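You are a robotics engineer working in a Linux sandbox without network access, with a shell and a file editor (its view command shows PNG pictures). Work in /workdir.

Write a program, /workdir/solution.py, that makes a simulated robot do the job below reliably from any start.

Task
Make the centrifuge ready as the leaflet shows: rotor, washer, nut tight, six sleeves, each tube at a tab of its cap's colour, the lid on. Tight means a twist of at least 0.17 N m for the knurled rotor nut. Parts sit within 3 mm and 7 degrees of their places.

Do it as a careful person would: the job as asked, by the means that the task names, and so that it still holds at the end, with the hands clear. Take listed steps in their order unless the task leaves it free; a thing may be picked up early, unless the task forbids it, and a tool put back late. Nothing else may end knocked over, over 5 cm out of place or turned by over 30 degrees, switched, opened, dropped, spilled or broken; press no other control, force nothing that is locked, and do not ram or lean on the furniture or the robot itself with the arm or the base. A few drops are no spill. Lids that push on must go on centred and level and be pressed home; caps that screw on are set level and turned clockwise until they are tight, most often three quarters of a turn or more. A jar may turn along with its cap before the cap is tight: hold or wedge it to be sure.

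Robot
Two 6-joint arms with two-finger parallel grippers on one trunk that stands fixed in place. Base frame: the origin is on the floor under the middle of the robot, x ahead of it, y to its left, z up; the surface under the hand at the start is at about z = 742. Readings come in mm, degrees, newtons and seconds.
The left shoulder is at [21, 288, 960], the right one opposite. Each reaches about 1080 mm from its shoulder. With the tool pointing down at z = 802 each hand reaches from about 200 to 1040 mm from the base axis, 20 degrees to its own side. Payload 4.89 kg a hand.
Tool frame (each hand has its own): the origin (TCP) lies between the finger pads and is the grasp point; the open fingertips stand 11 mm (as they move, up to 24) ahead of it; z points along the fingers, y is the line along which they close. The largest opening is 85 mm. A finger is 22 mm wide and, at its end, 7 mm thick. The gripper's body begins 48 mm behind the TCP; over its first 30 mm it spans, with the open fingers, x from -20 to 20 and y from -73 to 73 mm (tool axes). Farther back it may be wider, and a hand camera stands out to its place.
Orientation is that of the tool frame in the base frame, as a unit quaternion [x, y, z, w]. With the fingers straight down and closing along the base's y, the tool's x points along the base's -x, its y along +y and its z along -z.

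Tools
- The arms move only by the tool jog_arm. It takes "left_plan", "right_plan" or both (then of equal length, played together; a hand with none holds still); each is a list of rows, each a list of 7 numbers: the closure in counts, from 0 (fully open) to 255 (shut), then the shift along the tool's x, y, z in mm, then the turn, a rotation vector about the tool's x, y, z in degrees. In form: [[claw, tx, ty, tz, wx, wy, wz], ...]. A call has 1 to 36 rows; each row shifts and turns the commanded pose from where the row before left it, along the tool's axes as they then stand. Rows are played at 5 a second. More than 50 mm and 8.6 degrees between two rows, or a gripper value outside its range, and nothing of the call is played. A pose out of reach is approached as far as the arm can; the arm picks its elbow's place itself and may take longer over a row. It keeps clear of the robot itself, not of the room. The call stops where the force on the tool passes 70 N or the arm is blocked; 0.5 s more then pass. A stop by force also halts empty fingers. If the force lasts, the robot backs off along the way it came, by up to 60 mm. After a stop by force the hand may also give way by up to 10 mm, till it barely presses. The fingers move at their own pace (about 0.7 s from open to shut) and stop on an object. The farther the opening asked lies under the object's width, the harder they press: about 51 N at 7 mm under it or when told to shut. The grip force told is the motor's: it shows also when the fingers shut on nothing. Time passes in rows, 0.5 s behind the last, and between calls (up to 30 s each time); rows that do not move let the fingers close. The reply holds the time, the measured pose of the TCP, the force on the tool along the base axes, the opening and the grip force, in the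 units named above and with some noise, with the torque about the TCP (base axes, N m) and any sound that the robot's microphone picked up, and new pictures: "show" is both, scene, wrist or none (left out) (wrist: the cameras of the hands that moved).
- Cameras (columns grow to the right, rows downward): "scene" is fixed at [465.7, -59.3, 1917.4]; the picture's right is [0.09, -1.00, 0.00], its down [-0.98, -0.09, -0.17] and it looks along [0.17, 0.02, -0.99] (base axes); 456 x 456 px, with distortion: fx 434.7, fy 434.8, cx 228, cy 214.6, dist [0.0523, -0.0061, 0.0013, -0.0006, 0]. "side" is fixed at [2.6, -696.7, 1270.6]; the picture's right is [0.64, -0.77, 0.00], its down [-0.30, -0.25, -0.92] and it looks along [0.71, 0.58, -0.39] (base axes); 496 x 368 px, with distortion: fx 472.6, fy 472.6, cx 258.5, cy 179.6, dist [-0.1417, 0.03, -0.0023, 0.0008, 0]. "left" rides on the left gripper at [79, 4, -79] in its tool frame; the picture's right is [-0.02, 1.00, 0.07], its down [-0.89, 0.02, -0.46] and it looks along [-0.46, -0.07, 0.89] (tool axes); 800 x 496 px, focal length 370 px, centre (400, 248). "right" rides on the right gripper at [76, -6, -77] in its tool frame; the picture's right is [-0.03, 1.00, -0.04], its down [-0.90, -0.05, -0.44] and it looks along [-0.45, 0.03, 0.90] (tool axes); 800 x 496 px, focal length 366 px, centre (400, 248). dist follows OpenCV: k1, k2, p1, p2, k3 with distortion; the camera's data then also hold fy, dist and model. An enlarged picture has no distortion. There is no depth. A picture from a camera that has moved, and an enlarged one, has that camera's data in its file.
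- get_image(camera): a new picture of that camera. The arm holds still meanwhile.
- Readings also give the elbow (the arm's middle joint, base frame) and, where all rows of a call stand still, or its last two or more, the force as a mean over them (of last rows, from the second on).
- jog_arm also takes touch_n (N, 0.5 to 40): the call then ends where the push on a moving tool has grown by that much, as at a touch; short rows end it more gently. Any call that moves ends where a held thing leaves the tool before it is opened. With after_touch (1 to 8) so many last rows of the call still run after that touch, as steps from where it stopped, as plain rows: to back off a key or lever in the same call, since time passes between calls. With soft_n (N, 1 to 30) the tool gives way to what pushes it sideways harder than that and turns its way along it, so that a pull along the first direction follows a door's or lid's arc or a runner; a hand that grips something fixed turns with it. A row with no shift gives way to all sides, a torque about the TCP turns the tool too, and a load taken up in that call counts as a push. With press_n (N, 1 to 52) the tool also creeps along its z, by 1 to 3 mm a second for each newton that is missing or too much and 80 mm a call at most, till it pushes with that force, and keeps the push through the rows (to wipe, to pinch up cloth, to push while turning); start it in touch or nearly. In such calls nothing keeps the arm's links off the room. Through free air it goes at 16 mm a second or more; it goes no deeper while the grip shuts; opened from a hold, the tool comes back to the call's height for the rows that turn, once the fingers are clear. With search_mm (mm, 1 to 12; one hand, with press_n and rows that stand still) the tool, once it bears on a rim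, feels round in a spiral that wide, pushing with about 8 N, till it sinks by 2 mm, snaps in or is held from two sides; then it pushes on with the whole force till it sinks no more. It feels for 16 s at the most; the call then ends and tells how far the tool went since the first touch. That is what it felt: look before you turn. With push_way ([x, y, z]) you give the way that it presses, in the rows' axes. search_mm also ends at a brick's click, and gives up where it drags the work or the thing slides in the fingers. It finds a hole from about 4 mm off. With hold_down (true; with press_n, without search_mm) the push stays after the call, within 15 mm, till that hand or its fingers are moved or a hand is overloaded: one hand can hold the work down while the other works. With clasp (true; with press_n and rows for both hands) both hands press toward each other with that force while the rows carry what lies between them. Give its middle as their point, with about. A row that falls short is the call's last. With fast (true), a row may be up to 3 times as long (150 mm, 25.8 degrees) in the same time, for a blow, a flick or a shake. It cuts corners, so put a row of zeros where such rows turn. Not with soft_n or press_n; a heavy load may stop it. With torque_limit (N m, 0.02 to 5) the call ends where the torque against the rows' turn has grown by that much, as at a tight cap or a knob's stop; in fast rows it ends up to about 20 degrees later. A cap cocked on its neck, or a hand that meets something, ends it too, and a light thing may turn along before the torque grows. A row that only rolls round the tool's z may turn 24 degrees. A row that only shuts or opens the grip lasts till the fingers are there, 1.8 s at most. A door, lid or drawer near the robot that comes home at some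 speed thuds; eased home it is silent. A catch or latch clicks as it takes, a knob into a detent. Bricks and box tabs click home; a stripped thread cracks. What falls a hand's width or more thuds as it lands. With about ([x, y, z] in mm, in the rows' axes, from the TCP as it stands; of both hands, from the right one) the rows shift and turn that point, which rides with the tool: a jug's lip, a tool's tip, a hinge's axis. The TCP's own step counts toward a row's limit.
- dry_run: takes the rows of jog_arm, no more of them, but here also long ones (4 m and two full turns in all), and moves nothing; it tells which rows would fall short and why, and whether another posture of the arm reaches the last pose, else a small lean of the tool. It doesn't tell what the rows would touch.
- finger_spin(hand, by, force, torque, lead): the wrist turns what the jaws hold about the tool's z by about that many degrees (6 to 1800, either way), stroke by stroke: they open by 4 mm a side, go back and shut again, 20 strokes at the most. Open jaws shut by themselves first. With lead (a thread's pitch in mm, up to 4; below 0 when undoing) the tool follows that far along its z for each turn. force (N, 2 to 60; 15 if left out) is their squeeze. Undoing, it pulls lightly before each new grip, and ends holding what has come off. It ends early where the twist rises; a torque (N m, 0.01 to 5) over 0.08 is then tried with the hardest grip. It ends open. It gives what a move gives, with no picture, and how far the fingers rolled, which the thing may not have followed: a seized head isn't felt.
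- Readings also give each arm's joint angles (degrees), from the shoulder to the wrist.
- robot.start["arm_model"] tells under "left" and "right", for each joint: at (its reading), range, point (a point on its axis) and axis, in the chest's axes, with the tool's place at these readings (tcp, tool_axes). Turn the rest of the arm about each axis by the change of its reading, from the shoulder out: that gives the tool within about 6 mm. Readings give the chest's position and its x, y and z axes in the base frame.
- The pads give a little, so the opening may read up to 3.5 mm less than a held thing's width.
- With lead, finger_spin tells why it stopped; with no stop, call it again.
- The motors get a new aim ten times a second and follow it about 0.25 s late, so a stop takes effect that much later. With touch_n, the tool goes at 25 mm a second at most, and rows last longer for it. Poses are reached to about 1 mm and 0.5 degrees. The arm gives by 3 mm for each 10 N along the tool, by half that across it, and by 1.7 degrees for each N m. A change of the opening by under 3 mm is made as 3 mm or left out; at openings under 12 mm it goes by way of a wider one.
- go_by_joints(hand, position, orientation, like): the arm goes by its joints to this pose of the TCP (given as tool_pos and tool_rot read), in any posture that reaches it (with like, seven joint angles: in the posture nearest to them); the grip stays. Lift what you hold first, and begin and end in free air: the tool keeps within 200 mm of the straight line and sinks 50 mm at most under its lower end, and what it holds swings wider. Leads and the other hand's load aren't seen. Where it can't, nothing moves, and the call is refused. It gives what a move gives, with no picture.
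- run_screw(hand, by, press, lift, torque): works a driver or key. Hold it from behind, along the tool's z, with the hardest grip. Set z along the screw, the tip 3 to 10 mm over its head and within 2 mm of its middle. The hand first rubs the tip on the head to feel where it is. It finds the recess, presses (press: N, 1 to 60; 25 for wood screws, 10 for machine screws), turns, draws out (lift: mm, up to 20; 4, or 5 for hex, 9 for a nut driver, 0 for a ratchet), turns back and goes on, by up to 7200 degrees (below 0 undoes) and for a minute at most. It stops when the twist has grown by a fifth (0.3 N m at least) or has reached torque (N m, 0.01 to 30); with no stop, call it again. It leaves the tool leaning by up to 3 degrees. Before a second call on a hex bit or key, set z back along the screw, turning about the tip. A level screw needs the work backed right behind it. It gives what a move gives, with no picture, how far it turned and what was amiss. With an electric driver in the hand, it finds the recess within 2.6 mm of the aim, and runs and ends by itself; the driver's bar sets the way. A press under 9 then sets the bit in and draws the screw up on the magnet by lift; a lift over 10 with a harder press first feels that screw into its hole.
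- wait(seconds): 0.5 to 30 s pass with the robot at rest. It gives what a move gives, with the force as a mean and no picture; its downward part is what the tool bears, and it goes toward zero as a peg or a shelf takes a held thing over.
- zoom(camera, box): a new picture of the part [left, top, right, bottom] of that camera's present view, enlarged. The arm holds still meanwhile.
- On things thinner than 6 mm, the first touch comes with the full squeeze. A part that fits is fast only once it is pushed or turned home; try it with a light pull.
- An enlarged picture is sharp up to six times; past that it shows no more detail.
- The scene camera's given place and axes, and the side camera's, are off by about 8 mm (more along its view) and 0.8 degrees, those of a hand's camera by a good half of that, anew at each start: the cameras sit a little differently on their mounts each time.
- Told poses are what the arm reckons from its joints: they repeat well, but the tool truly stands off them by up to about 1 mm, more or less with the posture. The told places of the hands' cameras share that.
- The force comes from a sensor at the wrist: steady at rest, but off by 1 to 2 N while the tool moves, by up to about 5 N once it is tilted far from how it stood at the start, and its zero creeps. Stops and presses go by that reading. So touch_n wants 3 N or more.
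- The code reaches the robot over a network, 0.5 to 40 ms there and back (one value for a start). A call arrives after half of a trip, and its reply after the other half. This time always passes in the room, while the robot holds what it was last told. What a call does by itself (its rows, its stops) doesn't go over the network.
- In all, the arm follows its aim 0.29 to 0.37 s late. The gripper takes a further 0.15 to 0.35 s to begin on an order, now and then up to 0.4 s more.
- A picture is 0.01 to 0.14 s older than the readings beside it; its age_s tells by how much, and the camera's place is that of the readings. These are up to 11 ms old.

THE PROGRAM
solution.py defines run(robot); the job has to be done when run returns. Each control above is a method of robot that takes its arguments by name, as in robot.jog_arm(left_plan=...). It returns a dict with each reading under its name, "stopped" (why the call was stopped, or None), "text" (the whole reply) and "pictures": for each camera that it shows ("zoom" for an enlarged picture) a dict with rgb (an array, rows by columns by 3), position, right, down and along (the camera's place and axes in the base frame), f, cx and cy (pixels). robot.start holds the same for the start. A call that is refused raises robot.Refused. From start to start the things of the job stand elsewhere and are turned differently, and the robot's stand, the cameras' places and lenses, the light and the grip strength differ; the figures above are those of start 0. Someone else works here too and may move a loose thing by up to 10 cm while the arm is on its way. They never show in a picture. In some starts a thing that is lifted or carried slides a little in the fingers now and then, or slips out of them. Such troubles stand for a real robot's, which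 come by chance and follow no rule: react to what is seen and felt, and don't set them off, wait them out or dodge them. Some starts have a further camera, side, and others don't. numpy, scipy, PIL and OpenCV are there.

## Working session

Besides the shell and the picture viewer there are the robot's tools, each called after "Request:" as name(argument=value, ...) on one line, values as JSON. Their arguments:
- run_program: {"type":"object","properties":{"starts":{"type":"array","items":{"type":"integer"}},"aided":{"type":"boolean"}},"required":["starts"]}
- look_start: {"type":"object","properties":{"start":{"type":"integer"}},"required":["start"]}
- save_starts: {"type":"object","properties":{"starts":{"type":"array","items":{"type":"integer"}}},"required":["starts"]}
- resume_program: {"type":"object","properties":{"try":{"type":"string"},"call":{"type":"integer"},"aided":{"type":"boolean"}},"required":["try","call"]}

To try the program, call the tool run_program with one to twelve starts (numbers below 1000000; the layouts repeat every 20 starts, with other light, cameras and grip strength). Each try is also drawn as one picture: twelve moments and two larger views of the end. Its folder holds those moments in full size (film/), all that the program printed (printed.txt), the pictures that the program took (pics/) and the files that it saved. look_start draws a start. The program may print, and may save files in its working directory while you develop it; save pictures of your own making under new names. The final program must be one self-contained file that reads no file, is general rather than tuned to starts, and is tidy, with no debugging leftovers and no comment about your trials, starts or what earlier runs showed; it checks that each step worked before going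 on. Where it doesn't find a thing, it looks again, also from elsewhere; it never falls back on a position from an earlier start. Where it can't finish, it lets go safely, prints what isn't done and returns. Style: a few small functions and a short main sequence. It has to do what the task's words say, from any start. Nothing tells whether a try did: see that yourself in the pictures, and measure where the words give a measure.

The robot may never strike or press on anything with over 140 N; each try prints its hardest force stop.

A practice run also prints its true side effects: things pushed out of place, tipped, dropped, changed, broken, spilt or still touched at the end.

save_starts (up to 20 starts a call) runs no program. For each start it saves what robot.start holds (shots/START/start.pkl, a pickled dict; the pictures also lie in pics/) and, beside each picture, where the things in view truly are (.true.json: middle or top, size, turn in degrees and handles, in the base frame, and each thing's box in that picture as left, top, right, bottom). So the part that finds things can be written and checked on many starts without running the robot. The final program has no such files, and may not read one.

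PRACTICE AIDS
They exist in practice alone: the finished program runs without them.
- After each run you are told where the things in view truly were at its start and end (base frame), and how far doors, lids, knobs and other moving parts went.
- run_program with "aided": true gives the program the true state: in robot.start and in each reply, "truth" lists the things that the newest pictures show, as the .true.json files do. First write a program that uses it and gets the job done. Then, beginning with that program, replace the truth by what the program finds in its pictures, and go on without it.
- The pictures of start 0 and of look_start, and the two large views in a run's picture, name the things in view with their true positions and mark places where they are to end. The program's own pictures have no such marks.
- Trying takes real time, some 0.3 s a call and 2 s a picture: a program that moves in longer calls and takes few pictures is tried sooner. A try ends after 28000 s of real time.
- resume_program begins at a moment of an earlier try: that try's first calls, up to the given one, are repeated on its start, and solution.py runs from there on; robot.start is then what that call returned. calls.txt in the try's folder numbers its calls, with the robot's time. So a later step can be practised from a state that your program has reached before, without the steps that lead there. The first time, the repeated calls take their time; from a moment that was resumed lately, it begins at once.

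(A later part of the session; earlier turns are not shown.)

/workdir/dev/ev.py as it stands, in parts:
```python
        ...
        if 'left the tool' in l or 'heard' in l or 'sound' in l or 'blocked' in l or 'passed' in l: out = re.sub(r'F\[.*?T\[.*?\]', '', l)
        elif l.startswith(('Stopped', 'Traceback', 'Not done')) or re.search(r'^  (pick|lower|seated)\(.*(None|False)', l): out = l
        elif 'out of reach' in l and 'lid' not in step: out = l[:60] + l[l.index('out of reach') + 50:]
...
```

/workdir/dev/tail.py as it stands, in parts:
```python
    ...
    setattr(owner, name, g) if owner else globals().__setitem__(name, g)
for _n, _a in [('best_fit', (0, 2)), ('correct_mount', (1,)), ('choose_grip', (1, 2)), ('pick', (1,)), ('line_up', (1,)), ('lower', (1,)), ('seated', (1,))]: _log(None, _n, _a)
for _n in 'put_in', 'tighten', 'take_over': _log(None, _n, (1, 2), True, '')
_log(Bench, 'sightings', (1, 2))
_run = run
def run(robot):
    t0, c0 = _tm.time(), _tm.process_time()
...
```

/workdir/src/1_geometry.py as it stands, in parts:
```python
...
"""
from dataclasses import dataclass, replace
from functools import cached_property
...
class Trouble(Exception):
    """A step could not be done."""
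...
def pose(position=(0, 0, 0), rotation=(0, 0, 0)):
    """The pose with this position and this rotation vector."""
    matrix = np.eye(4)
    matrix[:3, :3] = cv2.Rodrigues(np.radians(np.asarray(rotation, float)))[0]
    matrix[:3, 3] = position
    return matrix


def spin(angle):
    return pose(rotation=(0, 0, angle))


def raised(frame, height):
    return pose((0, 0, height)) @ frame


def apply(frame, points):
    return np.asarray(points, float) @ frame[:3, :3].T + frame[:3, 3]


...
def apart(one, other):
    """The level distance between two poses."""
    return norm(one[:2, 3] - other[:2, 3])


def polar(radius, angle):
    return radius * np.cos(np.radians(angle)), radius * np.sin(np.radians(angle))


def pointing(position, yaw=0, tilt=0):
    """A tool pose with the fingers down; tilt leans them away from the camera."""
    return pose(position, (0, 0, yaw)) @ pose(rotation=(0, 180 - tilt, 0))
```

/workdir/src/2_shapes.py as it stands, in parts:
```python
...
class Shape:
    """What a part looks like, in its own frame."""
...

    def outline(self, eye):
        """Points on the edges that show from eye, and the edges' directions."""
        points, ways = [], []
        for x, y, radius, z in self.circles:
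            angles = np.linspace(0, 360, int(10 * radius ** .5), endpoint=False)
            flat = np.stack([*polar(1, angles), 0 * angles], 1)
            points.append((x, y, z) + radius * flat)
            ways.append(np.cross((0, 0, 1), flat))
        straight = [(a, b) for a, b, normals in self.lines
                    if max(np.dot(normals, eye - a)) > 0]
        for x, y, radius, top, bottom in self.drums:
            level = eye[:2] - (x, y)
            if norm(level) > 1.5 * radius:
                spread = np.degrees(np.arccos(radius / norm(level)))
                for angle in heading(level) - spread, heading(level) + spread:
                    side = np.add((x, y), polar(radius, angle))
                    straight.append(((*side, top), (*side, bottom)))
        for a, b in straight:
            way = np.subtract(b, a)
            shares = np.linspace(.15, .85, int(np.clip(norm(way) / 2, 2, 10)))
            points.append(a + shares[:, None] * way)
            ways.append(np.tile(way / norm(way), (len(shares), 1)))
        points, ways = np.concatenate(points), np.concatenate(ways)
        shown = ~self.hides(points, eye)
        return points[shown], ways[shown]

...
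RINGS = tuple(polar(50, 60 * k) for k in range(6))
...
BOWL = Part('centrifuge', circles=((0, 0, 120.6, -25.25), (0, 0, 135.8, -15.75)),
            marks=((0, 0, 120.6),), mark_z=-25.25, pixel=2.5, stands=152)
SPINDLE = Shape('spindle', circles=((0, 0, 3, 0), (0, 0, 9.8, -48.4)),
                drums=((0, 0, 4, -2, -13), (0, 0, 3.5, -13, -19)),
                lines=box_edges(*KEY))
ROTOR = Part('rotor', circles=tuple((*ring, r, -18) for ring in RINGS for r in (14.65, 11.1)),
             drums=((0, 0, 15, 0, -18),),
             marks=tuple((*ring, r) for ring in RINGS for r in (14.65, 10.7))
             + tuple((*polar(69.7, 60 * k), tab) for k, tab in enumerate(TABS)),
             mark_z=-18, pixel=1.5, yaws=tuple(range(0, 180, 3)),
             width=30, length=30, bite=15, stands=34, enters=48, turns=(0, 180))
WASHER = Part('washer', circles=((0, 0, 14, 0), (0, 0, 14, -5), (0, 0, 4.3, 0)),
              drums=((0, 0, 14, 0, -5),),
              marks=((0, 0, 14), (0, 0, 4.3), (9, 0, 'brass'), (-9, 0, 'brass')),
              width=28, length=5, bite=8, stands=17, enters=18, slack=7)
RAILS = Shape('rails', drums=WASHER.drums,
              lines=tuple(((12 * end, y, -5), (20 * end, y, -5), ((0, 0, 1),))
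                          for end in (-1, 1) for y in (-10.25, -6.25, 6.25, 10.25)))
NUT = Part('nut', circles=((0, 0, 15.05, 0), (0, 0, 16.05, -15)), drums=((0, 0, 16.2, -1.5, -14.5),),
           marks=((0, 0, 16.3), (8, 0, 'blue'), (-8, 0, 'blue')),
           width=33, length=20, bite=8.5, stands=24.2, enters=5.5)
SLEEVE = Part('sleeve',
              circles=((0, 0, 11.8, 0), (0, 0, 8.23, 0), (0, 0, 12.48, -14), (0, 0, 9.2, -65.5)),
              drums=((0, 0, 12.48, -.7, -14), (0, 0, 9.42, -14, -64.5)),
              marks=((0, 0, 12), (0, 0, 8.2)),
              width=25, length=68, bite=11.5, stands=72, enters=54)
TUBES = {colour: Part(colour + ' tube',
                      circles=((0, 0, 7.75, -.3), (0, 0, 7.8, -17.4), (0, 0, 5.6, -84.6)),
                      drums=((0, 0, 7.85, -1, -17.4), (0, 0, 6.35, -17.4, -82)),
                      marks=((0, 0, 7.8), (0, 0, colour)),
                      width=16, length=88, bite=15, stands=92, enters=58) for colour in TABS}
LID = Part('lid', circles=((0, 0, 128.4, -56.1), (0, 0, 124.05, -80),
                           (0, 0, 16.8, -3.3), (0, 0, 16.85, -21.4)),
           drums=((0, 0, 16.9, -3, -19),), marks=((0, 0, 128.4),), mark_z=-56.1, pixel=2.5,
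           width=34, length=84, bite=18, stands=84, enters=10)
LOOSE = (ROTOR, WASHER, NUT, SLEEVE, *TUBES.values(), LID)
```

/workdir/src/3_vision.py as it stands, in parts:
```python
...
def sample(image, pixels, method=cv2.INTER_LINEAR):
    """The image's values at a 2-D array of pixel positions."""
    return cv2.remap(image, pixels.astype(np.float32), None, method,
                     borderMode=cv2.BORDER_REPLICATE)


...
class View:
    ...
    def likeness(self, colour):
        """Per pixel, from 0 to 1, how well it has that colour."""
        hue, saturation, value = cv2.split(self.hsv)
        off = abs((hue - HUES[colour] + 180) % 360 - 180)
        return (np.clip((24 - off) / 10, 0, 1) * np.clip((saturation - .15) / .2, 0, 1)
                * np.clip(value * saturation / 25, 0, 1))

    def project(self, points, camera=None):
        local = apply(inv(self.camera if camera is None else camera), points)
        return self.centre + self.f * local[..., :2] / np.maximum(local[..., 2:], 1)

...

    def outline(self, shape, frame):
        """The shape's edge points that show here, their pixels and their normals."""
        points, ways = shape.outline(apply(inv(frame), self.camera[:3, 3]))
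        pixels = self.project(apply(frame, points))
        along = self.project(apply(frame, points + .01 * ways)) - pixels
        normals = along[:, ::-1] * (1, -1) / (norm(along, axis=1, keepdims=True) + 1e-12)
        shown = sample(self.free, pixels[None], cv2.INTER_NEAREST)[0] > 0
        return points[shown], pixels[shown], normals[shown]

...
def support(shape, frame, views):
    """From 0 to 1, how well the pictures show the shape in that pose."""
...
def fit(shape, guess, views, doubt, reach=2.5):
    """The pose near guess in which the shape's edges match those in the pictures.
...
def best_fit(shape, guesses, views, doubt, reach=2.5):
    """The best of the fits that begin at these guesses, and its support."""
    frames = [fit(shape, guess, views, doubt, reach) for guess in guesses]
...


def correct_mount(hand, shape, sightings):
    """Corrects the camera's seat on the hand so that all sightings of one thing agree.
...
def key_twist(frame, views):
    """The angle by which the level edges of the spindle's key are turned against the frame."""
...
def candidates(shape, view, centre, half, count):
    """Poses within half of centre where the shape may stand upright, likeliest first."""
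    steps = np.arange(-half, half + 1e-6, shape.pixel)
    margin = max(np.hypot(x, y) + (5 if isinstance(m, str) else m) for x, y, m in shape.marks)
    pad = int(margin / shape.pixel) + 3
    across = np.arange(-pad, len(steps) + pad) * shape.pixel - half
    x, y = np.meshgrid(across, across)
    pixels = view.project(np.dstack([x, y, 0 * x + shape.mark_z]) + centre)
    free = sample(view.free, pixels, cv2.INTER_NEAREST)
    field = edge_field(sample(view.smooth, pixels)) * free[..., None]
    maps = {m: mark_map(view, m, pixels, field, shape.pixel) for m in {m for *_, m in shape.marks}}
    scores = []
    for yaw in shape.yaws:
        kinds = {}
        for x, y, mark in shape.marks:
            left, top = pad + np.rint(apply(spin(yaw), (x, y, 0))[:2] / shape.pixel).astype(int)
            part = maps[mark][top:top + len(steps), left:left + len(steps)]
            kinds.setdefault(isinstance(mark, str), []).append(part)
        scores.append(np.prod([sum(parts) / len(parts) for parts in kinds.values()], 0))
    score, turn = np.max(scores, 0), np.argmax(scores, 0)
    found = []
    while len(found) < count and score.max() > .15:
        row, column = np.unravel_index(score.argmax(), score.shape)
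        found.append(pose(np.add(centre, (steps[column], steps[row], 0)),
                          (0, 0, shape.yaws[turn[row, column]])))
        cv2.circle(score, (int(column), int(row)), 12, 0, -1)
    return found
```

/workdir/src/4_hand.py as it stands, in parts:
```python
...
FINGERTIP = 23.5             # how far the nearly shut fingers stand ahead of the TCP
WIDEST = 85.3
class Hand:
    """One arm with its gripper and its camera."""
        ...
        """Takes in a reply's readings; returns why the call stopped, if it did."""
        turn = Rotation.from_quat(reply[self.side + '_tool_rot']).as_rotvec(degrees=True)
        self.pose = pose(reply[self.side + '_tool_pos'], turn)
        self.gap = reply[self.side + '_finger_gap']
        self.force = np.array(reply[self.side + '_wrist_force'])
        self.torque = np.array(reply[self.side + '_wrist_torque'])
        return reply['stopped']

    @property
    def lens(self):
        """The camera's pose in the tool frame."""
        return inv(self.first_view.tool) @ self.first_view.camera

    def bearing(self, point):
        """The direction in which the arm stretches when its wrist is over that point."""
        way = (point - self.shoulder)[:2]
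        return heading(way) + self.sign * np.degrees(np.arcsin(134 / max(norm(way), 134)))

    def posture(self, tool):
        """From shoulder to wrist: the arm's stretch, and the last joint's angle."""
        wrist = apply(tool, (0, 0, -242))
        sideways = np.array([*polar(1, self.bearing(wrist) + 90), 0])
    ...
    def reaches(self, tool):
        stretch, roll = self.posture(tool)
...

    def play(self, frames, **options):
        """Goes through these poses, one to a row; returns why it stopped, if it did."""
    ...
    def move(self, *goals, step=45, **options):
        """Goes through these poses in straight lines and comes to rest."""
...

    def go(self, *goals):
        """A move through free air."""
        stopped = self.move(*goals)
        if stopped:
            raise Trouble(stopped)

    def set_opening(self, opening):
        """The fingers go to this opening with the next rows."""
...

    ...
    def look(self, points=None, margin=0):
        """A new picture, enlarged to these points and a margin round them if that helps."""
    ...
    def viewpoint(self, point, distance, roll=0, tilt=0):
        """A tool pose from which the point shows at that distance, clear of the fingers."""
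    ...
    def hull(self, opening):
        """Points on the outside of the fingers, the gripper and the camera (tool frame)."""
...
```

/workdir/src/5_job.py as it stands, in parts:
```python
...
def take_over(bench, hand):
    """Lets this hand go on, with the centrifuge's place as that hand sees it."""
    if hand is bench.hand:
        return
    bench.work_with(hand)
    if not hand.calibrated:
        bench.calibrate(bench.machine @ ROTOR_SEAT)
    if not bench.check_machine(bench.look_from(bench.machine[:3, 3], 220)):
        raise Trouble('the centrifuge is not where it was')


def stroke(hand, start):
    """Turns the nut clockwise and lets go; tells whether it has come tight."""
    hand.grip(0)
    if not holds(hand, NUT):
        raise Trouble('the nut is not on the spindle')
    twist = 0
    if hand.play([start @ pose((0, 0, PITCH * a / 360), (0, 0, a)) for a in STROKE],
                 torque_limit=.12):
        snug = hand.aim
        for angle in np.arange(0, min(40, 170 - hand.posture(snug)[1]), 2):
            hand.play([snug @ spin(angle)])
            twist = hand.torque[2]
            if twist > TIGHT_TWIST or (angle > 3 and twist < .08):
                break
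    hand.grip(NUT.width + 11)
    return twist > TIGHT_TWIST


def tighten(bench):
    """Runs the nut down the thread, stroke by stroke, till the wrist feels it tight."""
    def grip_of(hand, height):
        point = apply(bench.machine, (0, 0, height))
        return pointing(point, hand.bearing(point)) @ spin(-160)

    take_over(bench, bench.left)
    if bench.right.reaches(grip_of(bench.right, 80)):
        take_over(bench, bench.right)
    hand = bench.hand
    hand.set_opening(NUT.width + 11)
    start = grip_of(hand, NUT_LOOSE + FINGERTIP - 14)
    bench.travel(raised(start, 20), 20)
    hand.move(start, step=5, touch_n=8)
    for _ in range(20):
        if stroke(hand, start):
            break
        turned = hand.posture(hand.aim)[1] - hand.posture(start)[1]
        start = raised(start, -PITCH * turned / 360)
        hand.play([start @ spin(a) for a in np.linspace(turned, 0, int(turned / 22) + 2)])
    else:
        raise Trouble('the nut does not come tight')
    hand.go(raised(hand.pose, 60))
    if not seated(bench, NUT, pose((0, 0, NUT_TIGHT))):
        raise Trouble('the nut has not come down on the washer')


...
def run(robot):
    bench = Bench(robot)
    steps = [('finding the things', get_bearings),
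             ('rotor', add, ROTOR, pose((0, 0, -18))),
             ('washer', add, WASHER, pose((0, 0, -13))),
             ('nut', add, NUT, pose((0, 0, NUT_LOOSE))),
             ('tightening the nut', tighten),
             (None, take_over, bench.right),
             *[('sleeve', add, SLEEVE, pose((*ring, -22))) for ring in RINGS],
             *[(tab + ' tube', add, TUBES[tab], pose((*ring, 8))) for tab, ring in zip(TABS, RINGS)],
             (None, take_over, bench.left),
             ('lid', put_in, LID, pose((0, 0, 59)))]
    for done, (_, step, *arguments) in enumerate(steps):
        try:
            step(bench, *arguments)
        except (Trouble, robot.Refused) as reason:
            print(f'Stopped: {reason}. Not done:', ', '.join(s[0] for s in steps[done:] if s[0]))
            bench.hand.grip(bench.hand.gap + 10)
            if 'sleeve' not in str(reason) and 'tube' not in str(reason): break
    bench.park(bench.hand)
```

```bash
cd /workdir && rm src/5_job.py && sed -i 's/(0, 0, 9.2, -65.5)/(0, 0, 9.3, -63.6)/; s/(0, 0, 5.6, -84.6)/(0, 0, 5.6, -86)/' src/2_shapes.py && python - <<'E'
s=open('/workdir/src/3_vision.py').read()
s=s.replace('''    def outline(self, shape, frame):
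        """The shape's edge points that show here''','''    def shows(self, point):
        return sample(self.free, self.project([[point]]), cv2.INTER_NEAREST).all()

    def cover(self, shape, frame):
        """Leaves a known thing's part of the picture out of further searches."""
        angles = np.arange(0, 360, 15)
        rim = np.stack([*polar(shape.span, angles), 0 * angles + shape.mark_z], 1)
        cv2.fillConvexPoly(self.free, self.project(apply(frame, rim)).astype(np.int32), 0)

    def outline(self, shape, frame):
        """The shape's edge points that show here''')
s=s.replace('''    margin = max(np.hypot(x, y) + (5 if isinstance(m, str) else m) for x, y, m in shape.marks)
    pad = int(margin / shape.pixel) + 3''','''    pad = int(shape.span / shape.pixel) + 3''')
open('/workdir/src/3_vision.py','w').write(s)
s=open('/workdir/src/2_shapes.py').read()
s=s.replace('''    def outline(self, eye):''','''    @property
    def span(self):
        """The radius within which its marks lie."""
        return max(np.hypot(x, y) + (8 if isinstance(m, str) else m) for x, y, m in self.marks)

    def outline(self, eye):''')
open('/workdir/src/2_shapes.py','w').write(s)
E
cat > src/5_bench.py <<'E'
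# --------------------------------------------------------------- the bench

BENCH_HEIGHT = 742           # roughly; the cameras tell it exactly
SPOTS = [(x, y) for x in (740, 560, 400, 880) for y in (-300, -100, -500, 100, 330, 520)]
STANDING = (2, 2, 2, .5, .5, 3)          # how far an upright part may be off a sighting
ROTOR_SEAT = pose((0, 0, -18))


class Bench:
    """What is known about the work place, and the ways to learn more."""

    def __init__(self, robot):
        self.left, self.right = Hand(robot, 'left'), Hand(robot, 'right')
        self.hand = None                 # the hand at work
        self.height = BENCH_HEIGHT
        self.machine = None              # the centrifuge's pose
        self.fitted = []                 # (part, seat) of what has been put in
        self.loose = []                  # (part, pose) of what was seen waiting
        self.last_find = pose((*SPOTS[0], 0))

    @property
    def assembly(self):
        """The centrifuge's shape with the parts put in so far."""
        circles, drums = list(BOWL.circles), []
        for part, seat in self.fitted:
            x, y, z = seat[:3, 3]
            drums += [(x, y, r, z + top, z + bottom) for _, _, r, top, bottom in part.drums]
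            circles += [(a, b, r, z + c) for a, b, r, c in part.circles if part is ROTOR]
        return Shape(BOWL.name, circles, drums)

    def lifted(self, tool, load=0):
        """The tool pose, raised till it and a load of that length clear everything."""
        return raised(tool, max(0, self.height + BOWL.stands + 38 + load - tool[2, 3]))

    def travel(self, goal, load=0):
        """Takes the working hand up, across and down to the goal."""
        self.hand.go(self.lifted(self.hand.pose, load), self.lifted(goal, load), goal)

    def park(self, hand):
        hand.go(self.lifted(hand.pose), pointing((430, 520 * hand.sign, self.height + 330)))

    def work_with(self, hand):
        self.park(self.left if hand is self.right else self.right)
        self.hand = hand

    def look_from(self, point, distance, roll=0, tilt=0, margin=None):
        self.travel(self.hand.viewpoint(np.asarray(point, float), distance, roll, tilt))
        return self.hand.look(point, margin) if margin else self.hand.look()

    def sightings(self, part, view, spot, half, count=1):
        """Poses within half of the spot in which the picture shows the part upright."""
        found = []
        for guess in candidates(part, view, (*spot[:2], self.height + part.stands), half, count):
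            frame = fit(part, guess, [view], np.multiply(STANDING, part.pixel), 2.5 * part.pixel)
            score = support(part, frame, [view])
            inside = part is not BOWL and self.machine is not None and apart(frame, self.machine) < 150
            if score > (.5 if part is LID else .35) and not inside:
                found.append((score, frame))
        best = max((score for score, _ in found), default=0)
        return [frame for score, frame in sorted(found, key=lambda f: -f[0]) if score > .7 * best]

    def overview(self, spot):
        """Notes every loose part that stands round a spot of the bench."""
        view = self.look_from((*spot, self.height + 40), 380)
        self.loose = [(part, frame) for part, frame in self.loose if not view.shows(frame[:3, 3])]
        for part in LOOSE:
            for frame in self.sightings(part, view, spot, 300, 9 if part is SLEEVE else 3):
                self.forget(frame)
                self.loose.append((part, frame))
                view.cover(part, frame)

    def forget(self, place):
        self.loose = [(part, frame) for part, frame in self.loose if apart(frame, place) > 15]

    def spots(self):
        """The spots that the working hand can look over, nearest to the last find first."""
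        mine = [spot for spot in SPOTS if norm(spot - self.hand.shoulder[:2]) < 920]
        return sorted(mine, key=lambda spot: norm(spot - self.last_find[:2, 3]))

    def lead(self, part):
        """Where one such part was last seen; looks over the bench if there is none."""
        for spot in [None] + self.spots():
            if spot:
                self.hand.set_opening(WIDEST)
                self.overview(spot)
            for other, frame in self.loose:
                if other is part:
                    self.last_find = frame
                    self.forget(frame)
                    return frame
        raise Trouble(f'no {part.name} is to be seen')

    def search(self, shape):
        """Looks over the bench for one large thing."""
        self.hand.set_opening(WIDEST)
        for spot in self.spots():
            view = self.look_from((*spot, self.height + shape.stands), 380)
            for frame in self.sightings(shape, view, spot, 300, 3):
                self.last_find = frame
                return frame
        raise Trouble(f'no {shape.name} is to be seen')

    def calibrate(self, rotor):
        """Finds how the working hand's camera sits by seeing the rotor from all sides."""
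        self.hand.set_opening(WIDEST)
        seen = []
        for distance, roll, tilt in ((330, 0, 22), (250, 110, 0), (250, 0, -22),
                                     (250, -110, 0), (250, 0, 0)):
            view = self.look_from(rotor[:3, 3], distance, roll, tilt, 90)
            guesses = candidates(ROTOR, view, rotor[:3, 3], 30, 1)
            sighting, score = best_fit(ROTOR, guesses, [view], (6, 6, 10, 2, 2, 3), 4)
            if score > .5:
                seen.append((view, sighting))
        if len(seen) >= 4:
            rotor, error = correct_mount(self.hand, ROTOR, seen)
            if error < 1:
                self.hand.calibrated = True
                return rotor
        self.hand.mount = np.eye(4)
        raise Trouble('the camera could not be calibrated')

    def locate_machine(self):
        """Finds the centrifuge and how it is turned: by the rotor, else by the spindle's key."""
        rough = self.search(BOWL)
        if self.fitted:
            view = self.look_from(rough[:3, 3], 220)
            guesses = [guess @ inv(ROTOR_SEAT) @ spin(turn) for turn in ROTOR.turns
                       for guess in candidates(ROTOR, view, (rough @ ROTOR_SEAT)[:3, 3], 20, 1)]
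            guesses = [guess for guess in guesses if guess[:, 0] @ self.machine[:, 0] > 0]
            frame, score = best_fit(self.assembly, guesses, [view], (2, 2, 2, 0, 0, 3))
        else:
            wide, close = [], []
            for roll in -60, 0, 60:
                wide.append(self.look_from(apply(rough, (0, 0, -25)), 220, roll, 5))
                close.append(self.hand.look(apply(rough, (0, 0, -25)), 30))
            bowl = fit(BOWL, rough, wide, (3, 3, 3, .3, .3, 0), 4)
            turns = [pose(bowl[:3, 3], (0, 0, yaw)) for yaw in range(0, 180, 12)]
            key, score = best_fit(SPINDLE, turns, close, (.4, .4, .4, 0, 0, 8), 1.2)
            frame = key @ spin(key_twist(key, close))
            score = min(score, *(support(BOWL, bowl, [view]) for view in wide))
        if score < .4:
            raise Trouble('the centrifuge cannot be made out')
        self.machine, self.height = frame, frame[2, 3] - BOWL.stands

    def check_machine(self, view):
        """Brings the centrifuge's pose up to date; tells whether the picture shows it there."""
        frame, score = best_fit(self.assembly, [self.machine], [view], (1, 1, .5, 0, 0, 1.5))
        if score > .33:
            self.machine = frame
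        return score > .33

    def clearance(self, points):
        """The least distance from these points to anything known on the bench."""
        x, y, z = points.T
        solids = [(frame, 0, 15) for part, frame in self.loose if part is not LID]
        solids.append((raised(self.machine, -15), 120, 143))
        solids.append((raised(self.machine, -50), 120, 158))
        solids += [(self.machine @ pose((cx, cy, top)), 0, radius)
                   for cx, cy, radius, top, _ in self.assembly.drums if top > -20]
        gaps = [z - self.height]
        for frame, inner, outer in solids:
            level = np.hypot(x - frame[0, 3], y - frame[1, 3])
            gaps.append(np.max([inner - level, level - outer, z - frame[2, 3]], 0))
        return np.min(gaps)

    def awkwardness(self, tool, part):
        """What speaks against having the tool there round a part; inf if it can't be."""
        if not (self.hand.reaches(tool) and self.hand.reaches(self.lifted(tool, part.length))):
            return np.inf
        room = self.clearance(apply(tool, self.hand.hull(part.width + 10)))
        return abs(self.hand.posture(tool)[1]) / 10 + 10 * max(0, 5 - room)


E
cat > src/6_handling.py <<'E'
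# ---------------------------------------------------------------- handling

NUDGES = [pose(), pose()] + [pose((*polar(.8, 144 * k), 0), (0, 0, 1.5 * (-1) ** k))
                             for k in range(5)]


def grips(part, tilt):
    """Tool poses round a part, in the part's frame."""
    cosine, sine = polar(1, tilt)
    pivot = (0, 0, 13 * cosine + 11 * abs(sine) - part.bite)
    yaws = (0, 180) if part is WASHER else range(0, 360, 15)
    return [pointing(pivot, yaw, tilt) @ pose((0, 0, 13 - FINGERTIP)) for yaw in yaws]


def easiest_turn(bench, part, seat, grip):
    """The awkwardness of seating a part in this grip, and the seat as best turned for it."""
    seats = [seat @ spin(turn) for turn in part.turns]
    return min(((bench.awkwardness(bench.machine @ turned @ grip, part), turned) for turned in seats),
               key=lambda choice: choice[0])


def choose_grip(bench, part, frame, seat):
    """The grip that serves best both where the part waits and where it is to go."""
    least, chosen = np.inf, None
    for tilt in range(0, 33, 4):
        for grip in grips(part, tilt):
            cost = tilt + bench.awkwardness(frame @ grip, part)
            if cost < least:
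                cost += easiest_turn(bench, part, seat, grip)[0]
            if cost < least:
                least, chosen = cost, grip
    if chosen is None:
        raise Trouble(f'the {part.name} is out of reach')
    return chosen


def close_up(hand, part, frame):
    return hand.look(apply(frame, [(0, 0, 0), (0, 0, -part.length)]), part.span + 18)


def approach(bench, part, seat):
    """Brings the open hand over one such part and returns its pose, seen from two heights."""
    hand, frame = bench.hand, bench.lead(part)
    hand.set_opening(part.width + 10)
    for _ in range(5):
        tool = frame @ choose_grip(bench, part, frame, seat)
        bench.travel(bench.lifted(tool))
        views = [close_up(hand, part, frame)]
        found = (bench.sightings(part, views[0], frame[:3, 3], 10)
                 or bench.sightings(part, hand.look(), frame[:3, 3], 110, 3))
        if not found:
            break
        moved, frame = apart(frame, found[0]) > 8, found[0]
        bench.forget(frame)
        if not moved:
            hand.go(raised(tool, 45))
            views.append(close_up(hand, part, frame))
            frame, _ = best_fit(part, [frame], views, (2, 2, 4, 1, 1, 3), 2)
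            if support(part, frame, views[1:]) > .35:
                if part is WASHER:
                    return max((frame @ spin(yaw) for yaw in range(0, 180, 3)),
                               key=lambda turned: support(RAILS, turned, views))
                return frame
    raise Trouble(f'the {part.name} is not where it was seen')


def holds(hand, part):
    return -4.5 < hand.gap - part.width < 2


def pick(bench, part, frame, seat):
    """Takes the part and draws it up gently; returns its pose in the tool frame."""
    hand, tool = bench.hand, frame @ choose_grip(bench, part, frame, seat)
    hand.go(raised(tool, 45), raised(tool, part.bite + 3))
    if hand.move(tool, step=5, touch_n=10):
        raise Trouble(f'the fingers do not get round the {part.name}')
    hand.grip(0)
    if not holds(hand, part):
        raise Trouble(f'the fingers missed the {part.name}')
    held = inv(hand.pose) @ frame
    hand.go(raised(hand.pose, part.length / 2 + 15), step=10)
    return held


def in_hand(hand, part, held, views):
    """The part's pose in the tool frame, where it may have slid or swung since."""
    doubt = .7, .7, 1, 1, 1, 2
    frame, score = best_fit(part, [hand.pose @ held], views, doubt, 1.5)
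    slides = [hand.pose @ pose((x, 0, z + 18), (0, swing, 0)) @ pose((0, 0, -18)) @ held
              for x, z, swing in product((-3, 0, 3), (-3, 0, 3, 6, 9), (-8, -4, 0, 4, 8))]
    slid, slid_score = best_fit(part, slides, views[-1:], np.multiply(doubt, 2), 2)
    if slid_score > support(part, frame, views[-1:]) + .1:
        frame, score = best_fit(part, [slid], views, doubt, 1.5)
    if score < .3:
        raise Trouble(f'the {part.name} cannot be made out in the fingers')
    return inv(hand.pose) @ frame


def line_up(bench, part, seat, held):
    """Carries the part over its seat; returns how it sits in the tool by then."""
    hand = bench.hand
    bench.travel(bench.lifted(bench.machine @ seat @ inv(held), part.length), part.length)
    views = [hand.look()]
    if not bench.check_machine(views[0]):
        raise Trouble('the centrifuge is not where it was')
    if part not in (ROTOR, LID):
        views.append(close_up(hand, part, hand.pose @ held))
    return in_hand(hand, part, held, views)


def lower(bench, part, seat, held):
    """Lowers the lined-up part till it bears; tells whether that is in its seat."""
    hand, goal = bench.hand, bench.machine @ seat @ inv(held)
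    hand.go(bench.lifted(goal, part.length), raised(goal, part.enters + 4))
    hand.move(raised(goal, -2), step=4, touch_n=12 if part in (ROTOR, LID) else 5)
    if not holds(hand, part):
        raise Trouble(f'the {part.name} has slipped out')
    return hand.pose[2, 3] - goal[2, 3] < part.slack


def insert(bench, part, seat, held):
    """Seats the held part, trying a little aside where it catches."""
    seat = easiest_turn(bench, part, seat, inv(held))[1]
    for nudge in NUDGES:
        held = line_up(bench, part, seat, held)
        if lower(bench, part, seat @ nudge, held):
            return
    raise Trouble(f'the {part.name} does not go in')


def put_back(bench, part, tool):
    bench.travel(raised(tool, part.length), part.length)
    bench.hand.move(tool, step=5, touch_n=8)


def let_go(bench, part):
    bench.hand.grip(part.width + 9)
    bench.hand.go(bench.lifted(bench.hand.pose, 130 if part is LID else 20))


def seated(bench, part, seat):
    """Whether the part shows in its seat, from where the hand is or from other sides."""
    goal = bench.machine @ seat
    for roll in None, -60, 60:
        if roll:
            bench.travel(bench.hand.viewpoint(goal[:3, 3], 210, roll))
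        view = bench.hand.look(goal[:3, 3], part.span + 25)
        frame, score = best_fit(part, [goal], [view], (1, 1, 2, 1, 1, 3), 1.5)
        if score > .35 and norm((frame - goal)[:3, 3]) < 2.8:
            return True
    return False


def put_in(bench, part, seat):
    """Fetches one such part and seats it in the centrifuge."""
    frame, held = approach(bench, part, seat), None
    try:
        held = pick(bench, part, frame, seat)
        insert(bench, part, seat, held)
    except Trouble:
        if held is not None and holds(bench.hand, part):
            put_back(bench, part, frame @ inv(held))
        if apart(bench.hand.pose, bench.machine) > 120:
            let_go(bench, part)
            bench.hand.set_opening(WIDEST)
            for roll in -110, 110, 0:
                bench.look_from((*bench.last_find[:2, 3], bench.height + 20), 270, roll)
            bench.overview(frame[:2, 3])
            raise
    let_go(bench, part)
    if not seated(bench, part, seat):
        raise Trouble(f'the {part.name} is not in its seat')
    bench.fitted.append((part, seat))


E
cat > src/7_job.py <<'E'
# ----------------------------------------------------------------- the job

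NUT_LOOSE, NUT_TIGHT, PITCH = 14.5, 7.1, 1.25        # the nut's top over the spindle's tip
TIGHT_TWIST = .4                                     # N m, well over what is asked
QUICK_STROKE = np.cumsum([3, 8, 14] + [20] * 12 + [14, 8, 3])
SLOW_STROKE = np.arange(4, 145, 4)


def persist(bench, step, *arguments):
    """Does a step; after trouble, makes sure of the centrifuge's place and tries again."""
    for tries_left in range(7, -1, -1):
        try:
            return step(bench, *arguments)
        except Trouble:
            if not tries_left:
                raise
            if bench.machine is not None:
                find_machine_again(bench)


def find_machine_again(bench):
    if not bench.check_machine(bench.look_from(bench.machine[:3, 3], 220)):
        bench.last_find = bench.machine
        bench.locate_machine()


def take_over(bench, hand):
    """Lets this hand go on, with the centrifuge's place as that hand sees it."""
    if hand is not bench.hand or not hand.calibrated:
        bench.work_with(hand)
        if not hand.calibrated:
            bench.calibrate(bench.machine @ ROTOR_SEAT)
        find_machine_again(bench)


def get_bearings(bench):
    bench.work_with(bench.right)
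    rotor = bench.calibrate(bench.search(ROTOR))
    bench.height = rotor[2, 3] - ROTOR.stands
    bench.last_find = pose((-60, 280, 0)) @ rotor
    bench.locate_machine()
    for shift in -170, 0:
        bench.overview(rotor[:2, 3] + (shift, -50))


def stroke(hand, start, angles):
    """Turns the nut clockwise and lets go; tells whether it has come tight."""
    hand.grip(0)
    if not holds(hand, NUT):
        raise Trouble('the nut is not on the spindle')
    twist = 0
    if hand.play([start @ pose((0, 0, PITCH * a / 360), (0, 0, a)) for a in angles],
                 torque_limit=.12) or hand.torque[2] > .12:
        snug = hand.aim
        for angle in np.arange(0, min(40, 170 - hand.posture(snug)[1]), 2):
            hand.play([snug @ spin(angle)])
            twist = hand.torque[2]
            if twist > TIGHT_TWIST or (angle > 3 and twist < .07):
                break
    hand.grip(NUT.width + 11)
    return twist > TIGHT_TWIST


def tighten(bench):
    """Runs the nut down the thread, stroke by stroke, till the wrist feels it tight."""
    def grip_of(hand, top):
        point = apply(bench.machine, (0, 0, top + FINGERTIP - 14))
        return pointing(point, hand.bearing(point)) @ spin(-150)

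    take_over(bench, bench.left)
    if bench.right.reaches(grip_of(bench.right, 70)):
        take_over(bench, bench.right)
    hand, top = bench.hand, NUT_LOOSE
    hand.set_opening(NUT.width + 11)
    bench.travel(grip_of(hand, top + 20), 20)
    hand.move(grip_of(hand, top), step=5, touch_n=8)
    for _ in range(25):
        start = grip_of(hand, top)
        if stroke(hand, start, QUICK_STROKE if top - NUT_TIGHT > 1.2 else SLOW_STROKE):
            break
        turned = hand.posture(hand.aim)[1] - hand.posture(start)[1]
        top = max(NUT_TIGHT, top - PITCH * turned / 360)
        back = np.linspace(turned, 0, int(abs(turned) / 22) + 2)
        hand.play([grip_of(hand, top) @ spin(angle) for angle in back])
    else:
        raise Trouble('the nut does not come tight')
    let_go(bench, NUT)
    bench.fitted[-1] = NUT, pose((0, 0, NUT_TIGHT))
    if not seated(bench, *bench.fitted[-1]):
        raise Trouble('the nut has not come down on the washer')


def put_in_sleeve(bench, arm):
    take_over(bench, bench.right)
    put_in(bench, SLEEVE, pose((*RINGS[arm], -22)))


def tab_colour(bench, arm):
    """The colour of the tab on that arm of the rotor."""
    tab = apply(bench.machine @ ROTOR_SEAT, (*polar(69.7, 60 * arm), ROTOR.mark_z))
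    for roll in None, 0, 90, -90:
        view = bench.hand.look() if roll is None else bench.look_from(tab, 240, roll)
        for colour in TUBES:
            if view.shows(tab) and sample(view.likeness(colour), view.project([[tab]])) > .5:
                return colour
    raise Trouble("a tab's colour cannot be made out")


def put_in_tube(bench, arm):
    put_in(bench, TUBES[tab_colour(bench, arm)], pose((*RINGS[arm], 8)))


def put_on_lid(bench):
    take_over(bench, bench.left)
    bench.last_find = pose((-60, 330, 0)) @ bench.machine
    put_in(bench, LID, pose((0, 0, 59)))


def run(robot):
    bench = Bench(robot)
    steps = [('finding the things', get_bearings),
             ('rotor', put_in, ROTOR, ROTOR_SEAT),
             ('washer', put_in, WASHER, pose((0, 0, -13))),
             ('nut', put_in, NUT, pose((0, 0, NUT_LOOSE))),
             ('tightening the nut', tighten),
             *[(f'sleeve {arm + 1}', put_in_sleeve, arm) for arm in range(6)],
             *[(f'tube {arm + 1}', put_in_tube, arm) for arm in range(6)],
             ('lid', put_on_lid)]
    for done, (_, *step) in enumerate(steps):
        try:
            persist(bench, *step)
        except (Trouble, robot.Refused) as reason:
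            print(f'Stopped: {reason}. Not done:', ', '.join(name for name, *_ in steps[done:]))
            break
    bench.park(bench.hand)
E
python - <<'E'
s=open('/workdir/src/4_hand.py').read()
s=s.replace('''    def go(self, *goals):
        """A move through free air."""
        stopped = self.move(*goals)''','''    def go(self, *goals, step=45):
        """A move through free air."""
        stopped = self.move(*goals, step=step)''')
open('/workdir/src/4_hand.py','w').write(s)
s=open('/workdir/dev/tail.py').read()
s=s.replace("('pick', (1,)),","('pick', (1,)), ('approach', (1,)), ('tab_colour', (1,)),")
s=s.replace("_run = run\n","""def _tinit(s, *a): Exception.__init__(s, *a); print('TROUBLE', *a)
Trouble.__init__ = _tinit
_run = run
""")
open('/workdir/dev/tail.py','w').write(s)
s=open('/workdir/dev/ev.py').read()
s=s.replace("('Stopped', 'Traceback', 'Not done')","('Stopped', 'Traceback', 'TROUBLE')")
open('/workdir/dev/ev.py','w').write(s)
E
sed -i 's/from dataclasses import dataclass, replace/from dataclasses import dataclass/' src/1_geometry.py; dev/build.sh
```

```text
1122 solution.py
```

```bash
cd /workdir && ls && wc -l src/*.py && cat src/1_geometry.py src/2_shapes.py
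```

```text
dev
keep
pics
runs
shots
solution.py
src
start0
tab.py
   75 src/1_geometry.py
  128 src/2_shapes.py
  238 src/3_vision.py
  127 src/4_hand.py
  173 src/5_bench.py
  175 src/6_handling.py
  135 src/7_job.py
 1051 total
"""Makes the benchtop centrifuge ready: rotor, washer, nut, sleeves, tubes, lid.

Lengths are in mm and angles in degrees. A pose is a 4 x 4 matrix in the base
frame. A part's own frame has its origin in the middle of its top, with z up.
"""
from dataclasses import dataclass
from functools import cached_property
from itertools import product

import cv2
import numpy as np
from numpy.linalg import inv, norm
from scipy.optimize import least_squares
from scipy.spatial.transform import Rotation


class Trouble(Exception):
    """A step could not be done."""


# ---------------------------------------------------------------- geometry

def pose(position=(0, 0, 0), rotation=(0, 0, 0)):
    """The pose with this position and this rotation vector."""
    matrix = np.eye(4)
    matrix[:3, :3] = cv2.Rodrigues(np.radians(np.asarray(rotation, float)))[0]
    matrix[:3, 3] = position
    return matrix


def spin(angle):
    return pose(rotation=(0, 0, angle))


def raised(frame, height):
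    return pose((0, 0, height)) @ frame


def apply(frame, points):
    return np.asarray(points, float) @ frame[:3, :3].T + frame[:3, 3]


def change(start, end):
    """The shift and the rotation vector, in start's own axes, that lead to end."""
    step = inv(start) @ end
    return np.r_[step[:3, 3], Rotation.from_matrix(step[:3, :3]).as_rotvec(degrees=True)]


def changed(frame, step):
    return frame @ pose(step[:3], step[3:])


def heading(vector):
    return np.degrees(np.arctan2(vector[1], vector[0]))


def lean_of(frame):
    """The angle between a frame's z axis and the vertical, up or down."""
    return np.degrees(np.arccos(min(1, abs(frame[2, 2]))))


def apart(one, other):
    """The level distance between two poses."""
    return norm(one[:2, 3] - other[:2, 3])


def polar(radius, angle):
    return radius * np.cos(np.radians(angle)), radius * np.sin(np.radians(angle))


def pointing(position, yaw=0, tilt=0):
    """A tool pose with the fingers down; tilt leans them away from the camera."""
    return pose(position, (0, 0, yaw)) @ pose(rotation=(0, 180 - tilt, 0))


# ------------------------------------------------------------------ shapes

@dataclass(frozen=True)
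class Shape:
    """What a part looks like, in its own frame."""
    name: str
    circles: tuple = ()      # sharp round edges: (x, y, radius, z)
    drums: tuple = ()        # solid cylinders: (x, y, radius, top, bottom)
    lines: tuple = ()        # straight edges: (start, end, outward normals)
    marks: tuple = ()        # to find it by: (x, y, a radius or a colour) ...
    mark_z: float = 0        # ... all at this height
    pixel: float = 1         # the resolution that suits the marks
    yaws: tuple = (0,)       # the turns in which it looks different

    @property
    def span(self):
        """The radius within which its marks lie."""
        return max(np.hypot(x, y) + (8 if isinstance(m, str) else m) for x, y, m in self.marks)

    def outline(self, eye):
        """Points on the edges that show from eye, and the edges' directions."""
        points, ways = [], []
        for x, y, radius, z in self.circles:
            angles = np.linspace(0, 360, int(10 * radius ** .5), endpoint=False)
            flat = np.stack([*polar(1, angles), 0 * angles], 1)
            points.append((x, y, z) + radius * flat)
            ways.append(np.cross((0, 0, 1), flat))
        straight = [(a, b) for a, b, normals in self.lines
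                    if max(np.dot(normals, eye - a)) > 0]
        for x, y, radius, top, bottom in self.drums:
            level = eye[:2] - (x, y)
            if norm(level) > 1.5 * radius:
                spread = np.degrees(np.arccos(radius / norm(level)))
                for angle in heading(level) - spread, heading(level) + spread:
                    side = np.add((x, y), polar(radius, angle))
                    straight.append(((*side, top), (*side, bottom)))
        for a, b in straight:
            way = np.subtract(b, a)
            shares = np.linspace(.15, .85, int(np.clip(norm(way) / 2, 2, 10)))
            points.append(a + shares[:, None] * way)
            ways.append(np.tile(way / norm(way), (len(shares), 1)))
        points, ways = np.concatenate(points), np.concatenate(ways)
        shown = ~self.hides(points, eye)
        return points[shown], ways[shown]

    def hides(self, points, eye):
        """Which of these points lie behind a drum as seen from eye."""
        ray = eye - points
        hidden = np.zeros(len(points), bool)
        for x, y, radius, top, bottom in self.drums:
            ends = (np.array([[top - .3], [bottom + .3]]) - points[:, 2]) / ray[:, 2]
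            first, last = ends.min(0).clip(0, 1), ends.max(0).clip(0, 1)
            start, way = points[:, :2] - (x, y), ray[:, :2]
            nearest = np.clip(-(start * way).sum(1) / (way * way).sum(1), first, last)
            miss = norm(start + nearest[:, None] * way, axis=1)
            hidden |= (last > first) & (miss < radius - .1)
        return hidden


@dataclass(frozen=True)
class Part(Shape):
    """A shape that is to be carried."""
    width: float = 0         # between the fingers
    length: float = 0
    bite: float = 0          # how far the fingers reach below its top
    stands: float = 0        # its top's height over the bench while it waits
    enters: float = 0        # how far it sinks from first touch to its seat
    slack: float = 2         # how far short of its seat it may be let go
    turns: tuple = tuple(range(0, 360, 15))     # the turns in which it fits


def box_edges(x, y, top, bottom):
    """The edges of an upright box that stands on something."""
    corners = [(x, y), (-x, y), (-x, -y), (x, -y)]
    faces = [(0, 1, 0), (-1, 0, 0), (0, -1, 0), (1, 0, 0)]
    edges = []
    for k in range(4):
        a, b = corners[k - 1], corners[k]
        edges += [((*a, top), (*b, top), (faces[k - 1], (0, 0, 1))),
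                  ((*a, bottom), (*b, bottom), (faces[k - 1],)),
                  ((*b, top), (*b, bottom), (faces[k - 1], faces[k]))]
    return tuple(edges)


HUES = {'red': 4, 'brass': 37, 'yellow': 47, 'blue': 214, 'purple': 276}
TABS = ('red', 'yellow', 'purple') * 2
RINGS = tuple(polar(50, 60 * k) for k in range(6))

# The centrifuge's frame has its origin at the spindle's tip and x along the key.
KEY = (5.85, 3.88, -19.8, -48)           # half length, half width, top, bottom
BOWL = Part('centrifuge', circles=((0, 0, 120.6, -25.25), (0, 0, 135.8, -15.75)),
            marks=((0, 0, 120.6),), mark_z=-25.25, pixel=2.5, stands=152)
SPINDLE = Shape('spindle', circles=((0, 0, 3, 0), (0, 0, 9.8, -48.4)),
                drums=((0, 0, 4, -2, -13), (0, 0, 3.5, -13, -19)),
                lines=box_edges(*KEY))
ROTOR = Part('rotor', circles=tuple((*ring, r, -18) for ring in RINGS for r in (14.65, 11.1)),
             drums=((0, 0, 15, 0, -18),),
             marks=tuple((*ring, r) for ring in RINGS for r in (14.65, 10.7))
             + tuple((*polar(69.7, 60 * k), tab) for k, tab in enumerate(TABS)),
             mark_z=-18, pixel=1.5, yaws=tuple(range(0, 180, 3)),
             width=30, length=30, bite=15, stands=34, enters=48, turns=(0, 180))
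WASHER = Part('washer', circles=((0, 0, 14, 0), (0, 0, 14, -5), (0, 0, 4.3, 0)),
              drums=((0, 0, 14, 0, -5),),
              marks=((0, 0, 14), (0, 0, 4.3), (9, 0, 'brass'), (-9, 0, 'brass')),
              width=28, length=5, bite=8, stands=17, enters=18, slack=7)
RAILS = Shape('rails', drums=WASHER.drums,
              lines=tuple(((12 * end, y, -5), (20 * end, y, -5), ((0, 0, 1),))
                          for end in (-1, 1) for y in (-10.25, -6.25, 6.25, 10.25)))
NUT = Part('nut', circles=((0, 0, 15.05, 0), (0, 0, 16.05, -15)), drums=((0, 0, 16.2, -1.5, -14.5),),
           marks=((0, 0, 16.3), (8, 0, 'blue'), (-8, 0, 'blue')),
           width=33, length=20, bite=8.5, stands=24.2, enters=5.5)
SLEEVE = Part('sleeve',
              circles=((0, 0, 11.8, 0), (0, 0, 8.23, 0), (0, 0, 12.48, -14), (0, 0, 9.3, -63.6)),
              drums=((0, 0, 12.48, -.7, -14), (0, 0, 9.42, -14, -64.5)),
              marks=((0, 0, 12), (0, 0, 8.2)),
              width=25, length=68, bite=11.5, stands=72, enters=54)
TUBES = {colour: Part(colour + ' tube',
                      circles=((0, 0, 7.75, -.3), (0, 0, 7.8, -17.4), (0, 0, 5.6, -86)),
                      drums=((0, 0, 7.85, -1, -17.4), (0, 0, 6.35, -17.4, -82)),
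                      marks=((0, 0, 7.8), (0, 0, colour)),
                      width=16, length=88, bite=15, stands=92, enters=58) for colour in TABS}
LID = Part('lid', circles=((0, 0, 128.4, -56.1), (0, 0, 124.05, -80),
                           (0, 0, 16.8, -3.3), (0, 0, 16.85, -21.4)),
           drums=((0, 0, 16.9, -3, -19),), marks=((0, 0, 128.4),), mark_z=-56.1, pixel=2.5,
           width=34, length=84, bite=18, stands=84, enters=10)
LOOSE = (ROTOR, WASHER, NUT, SLEEVE, *TUBES.values(), LID)
```

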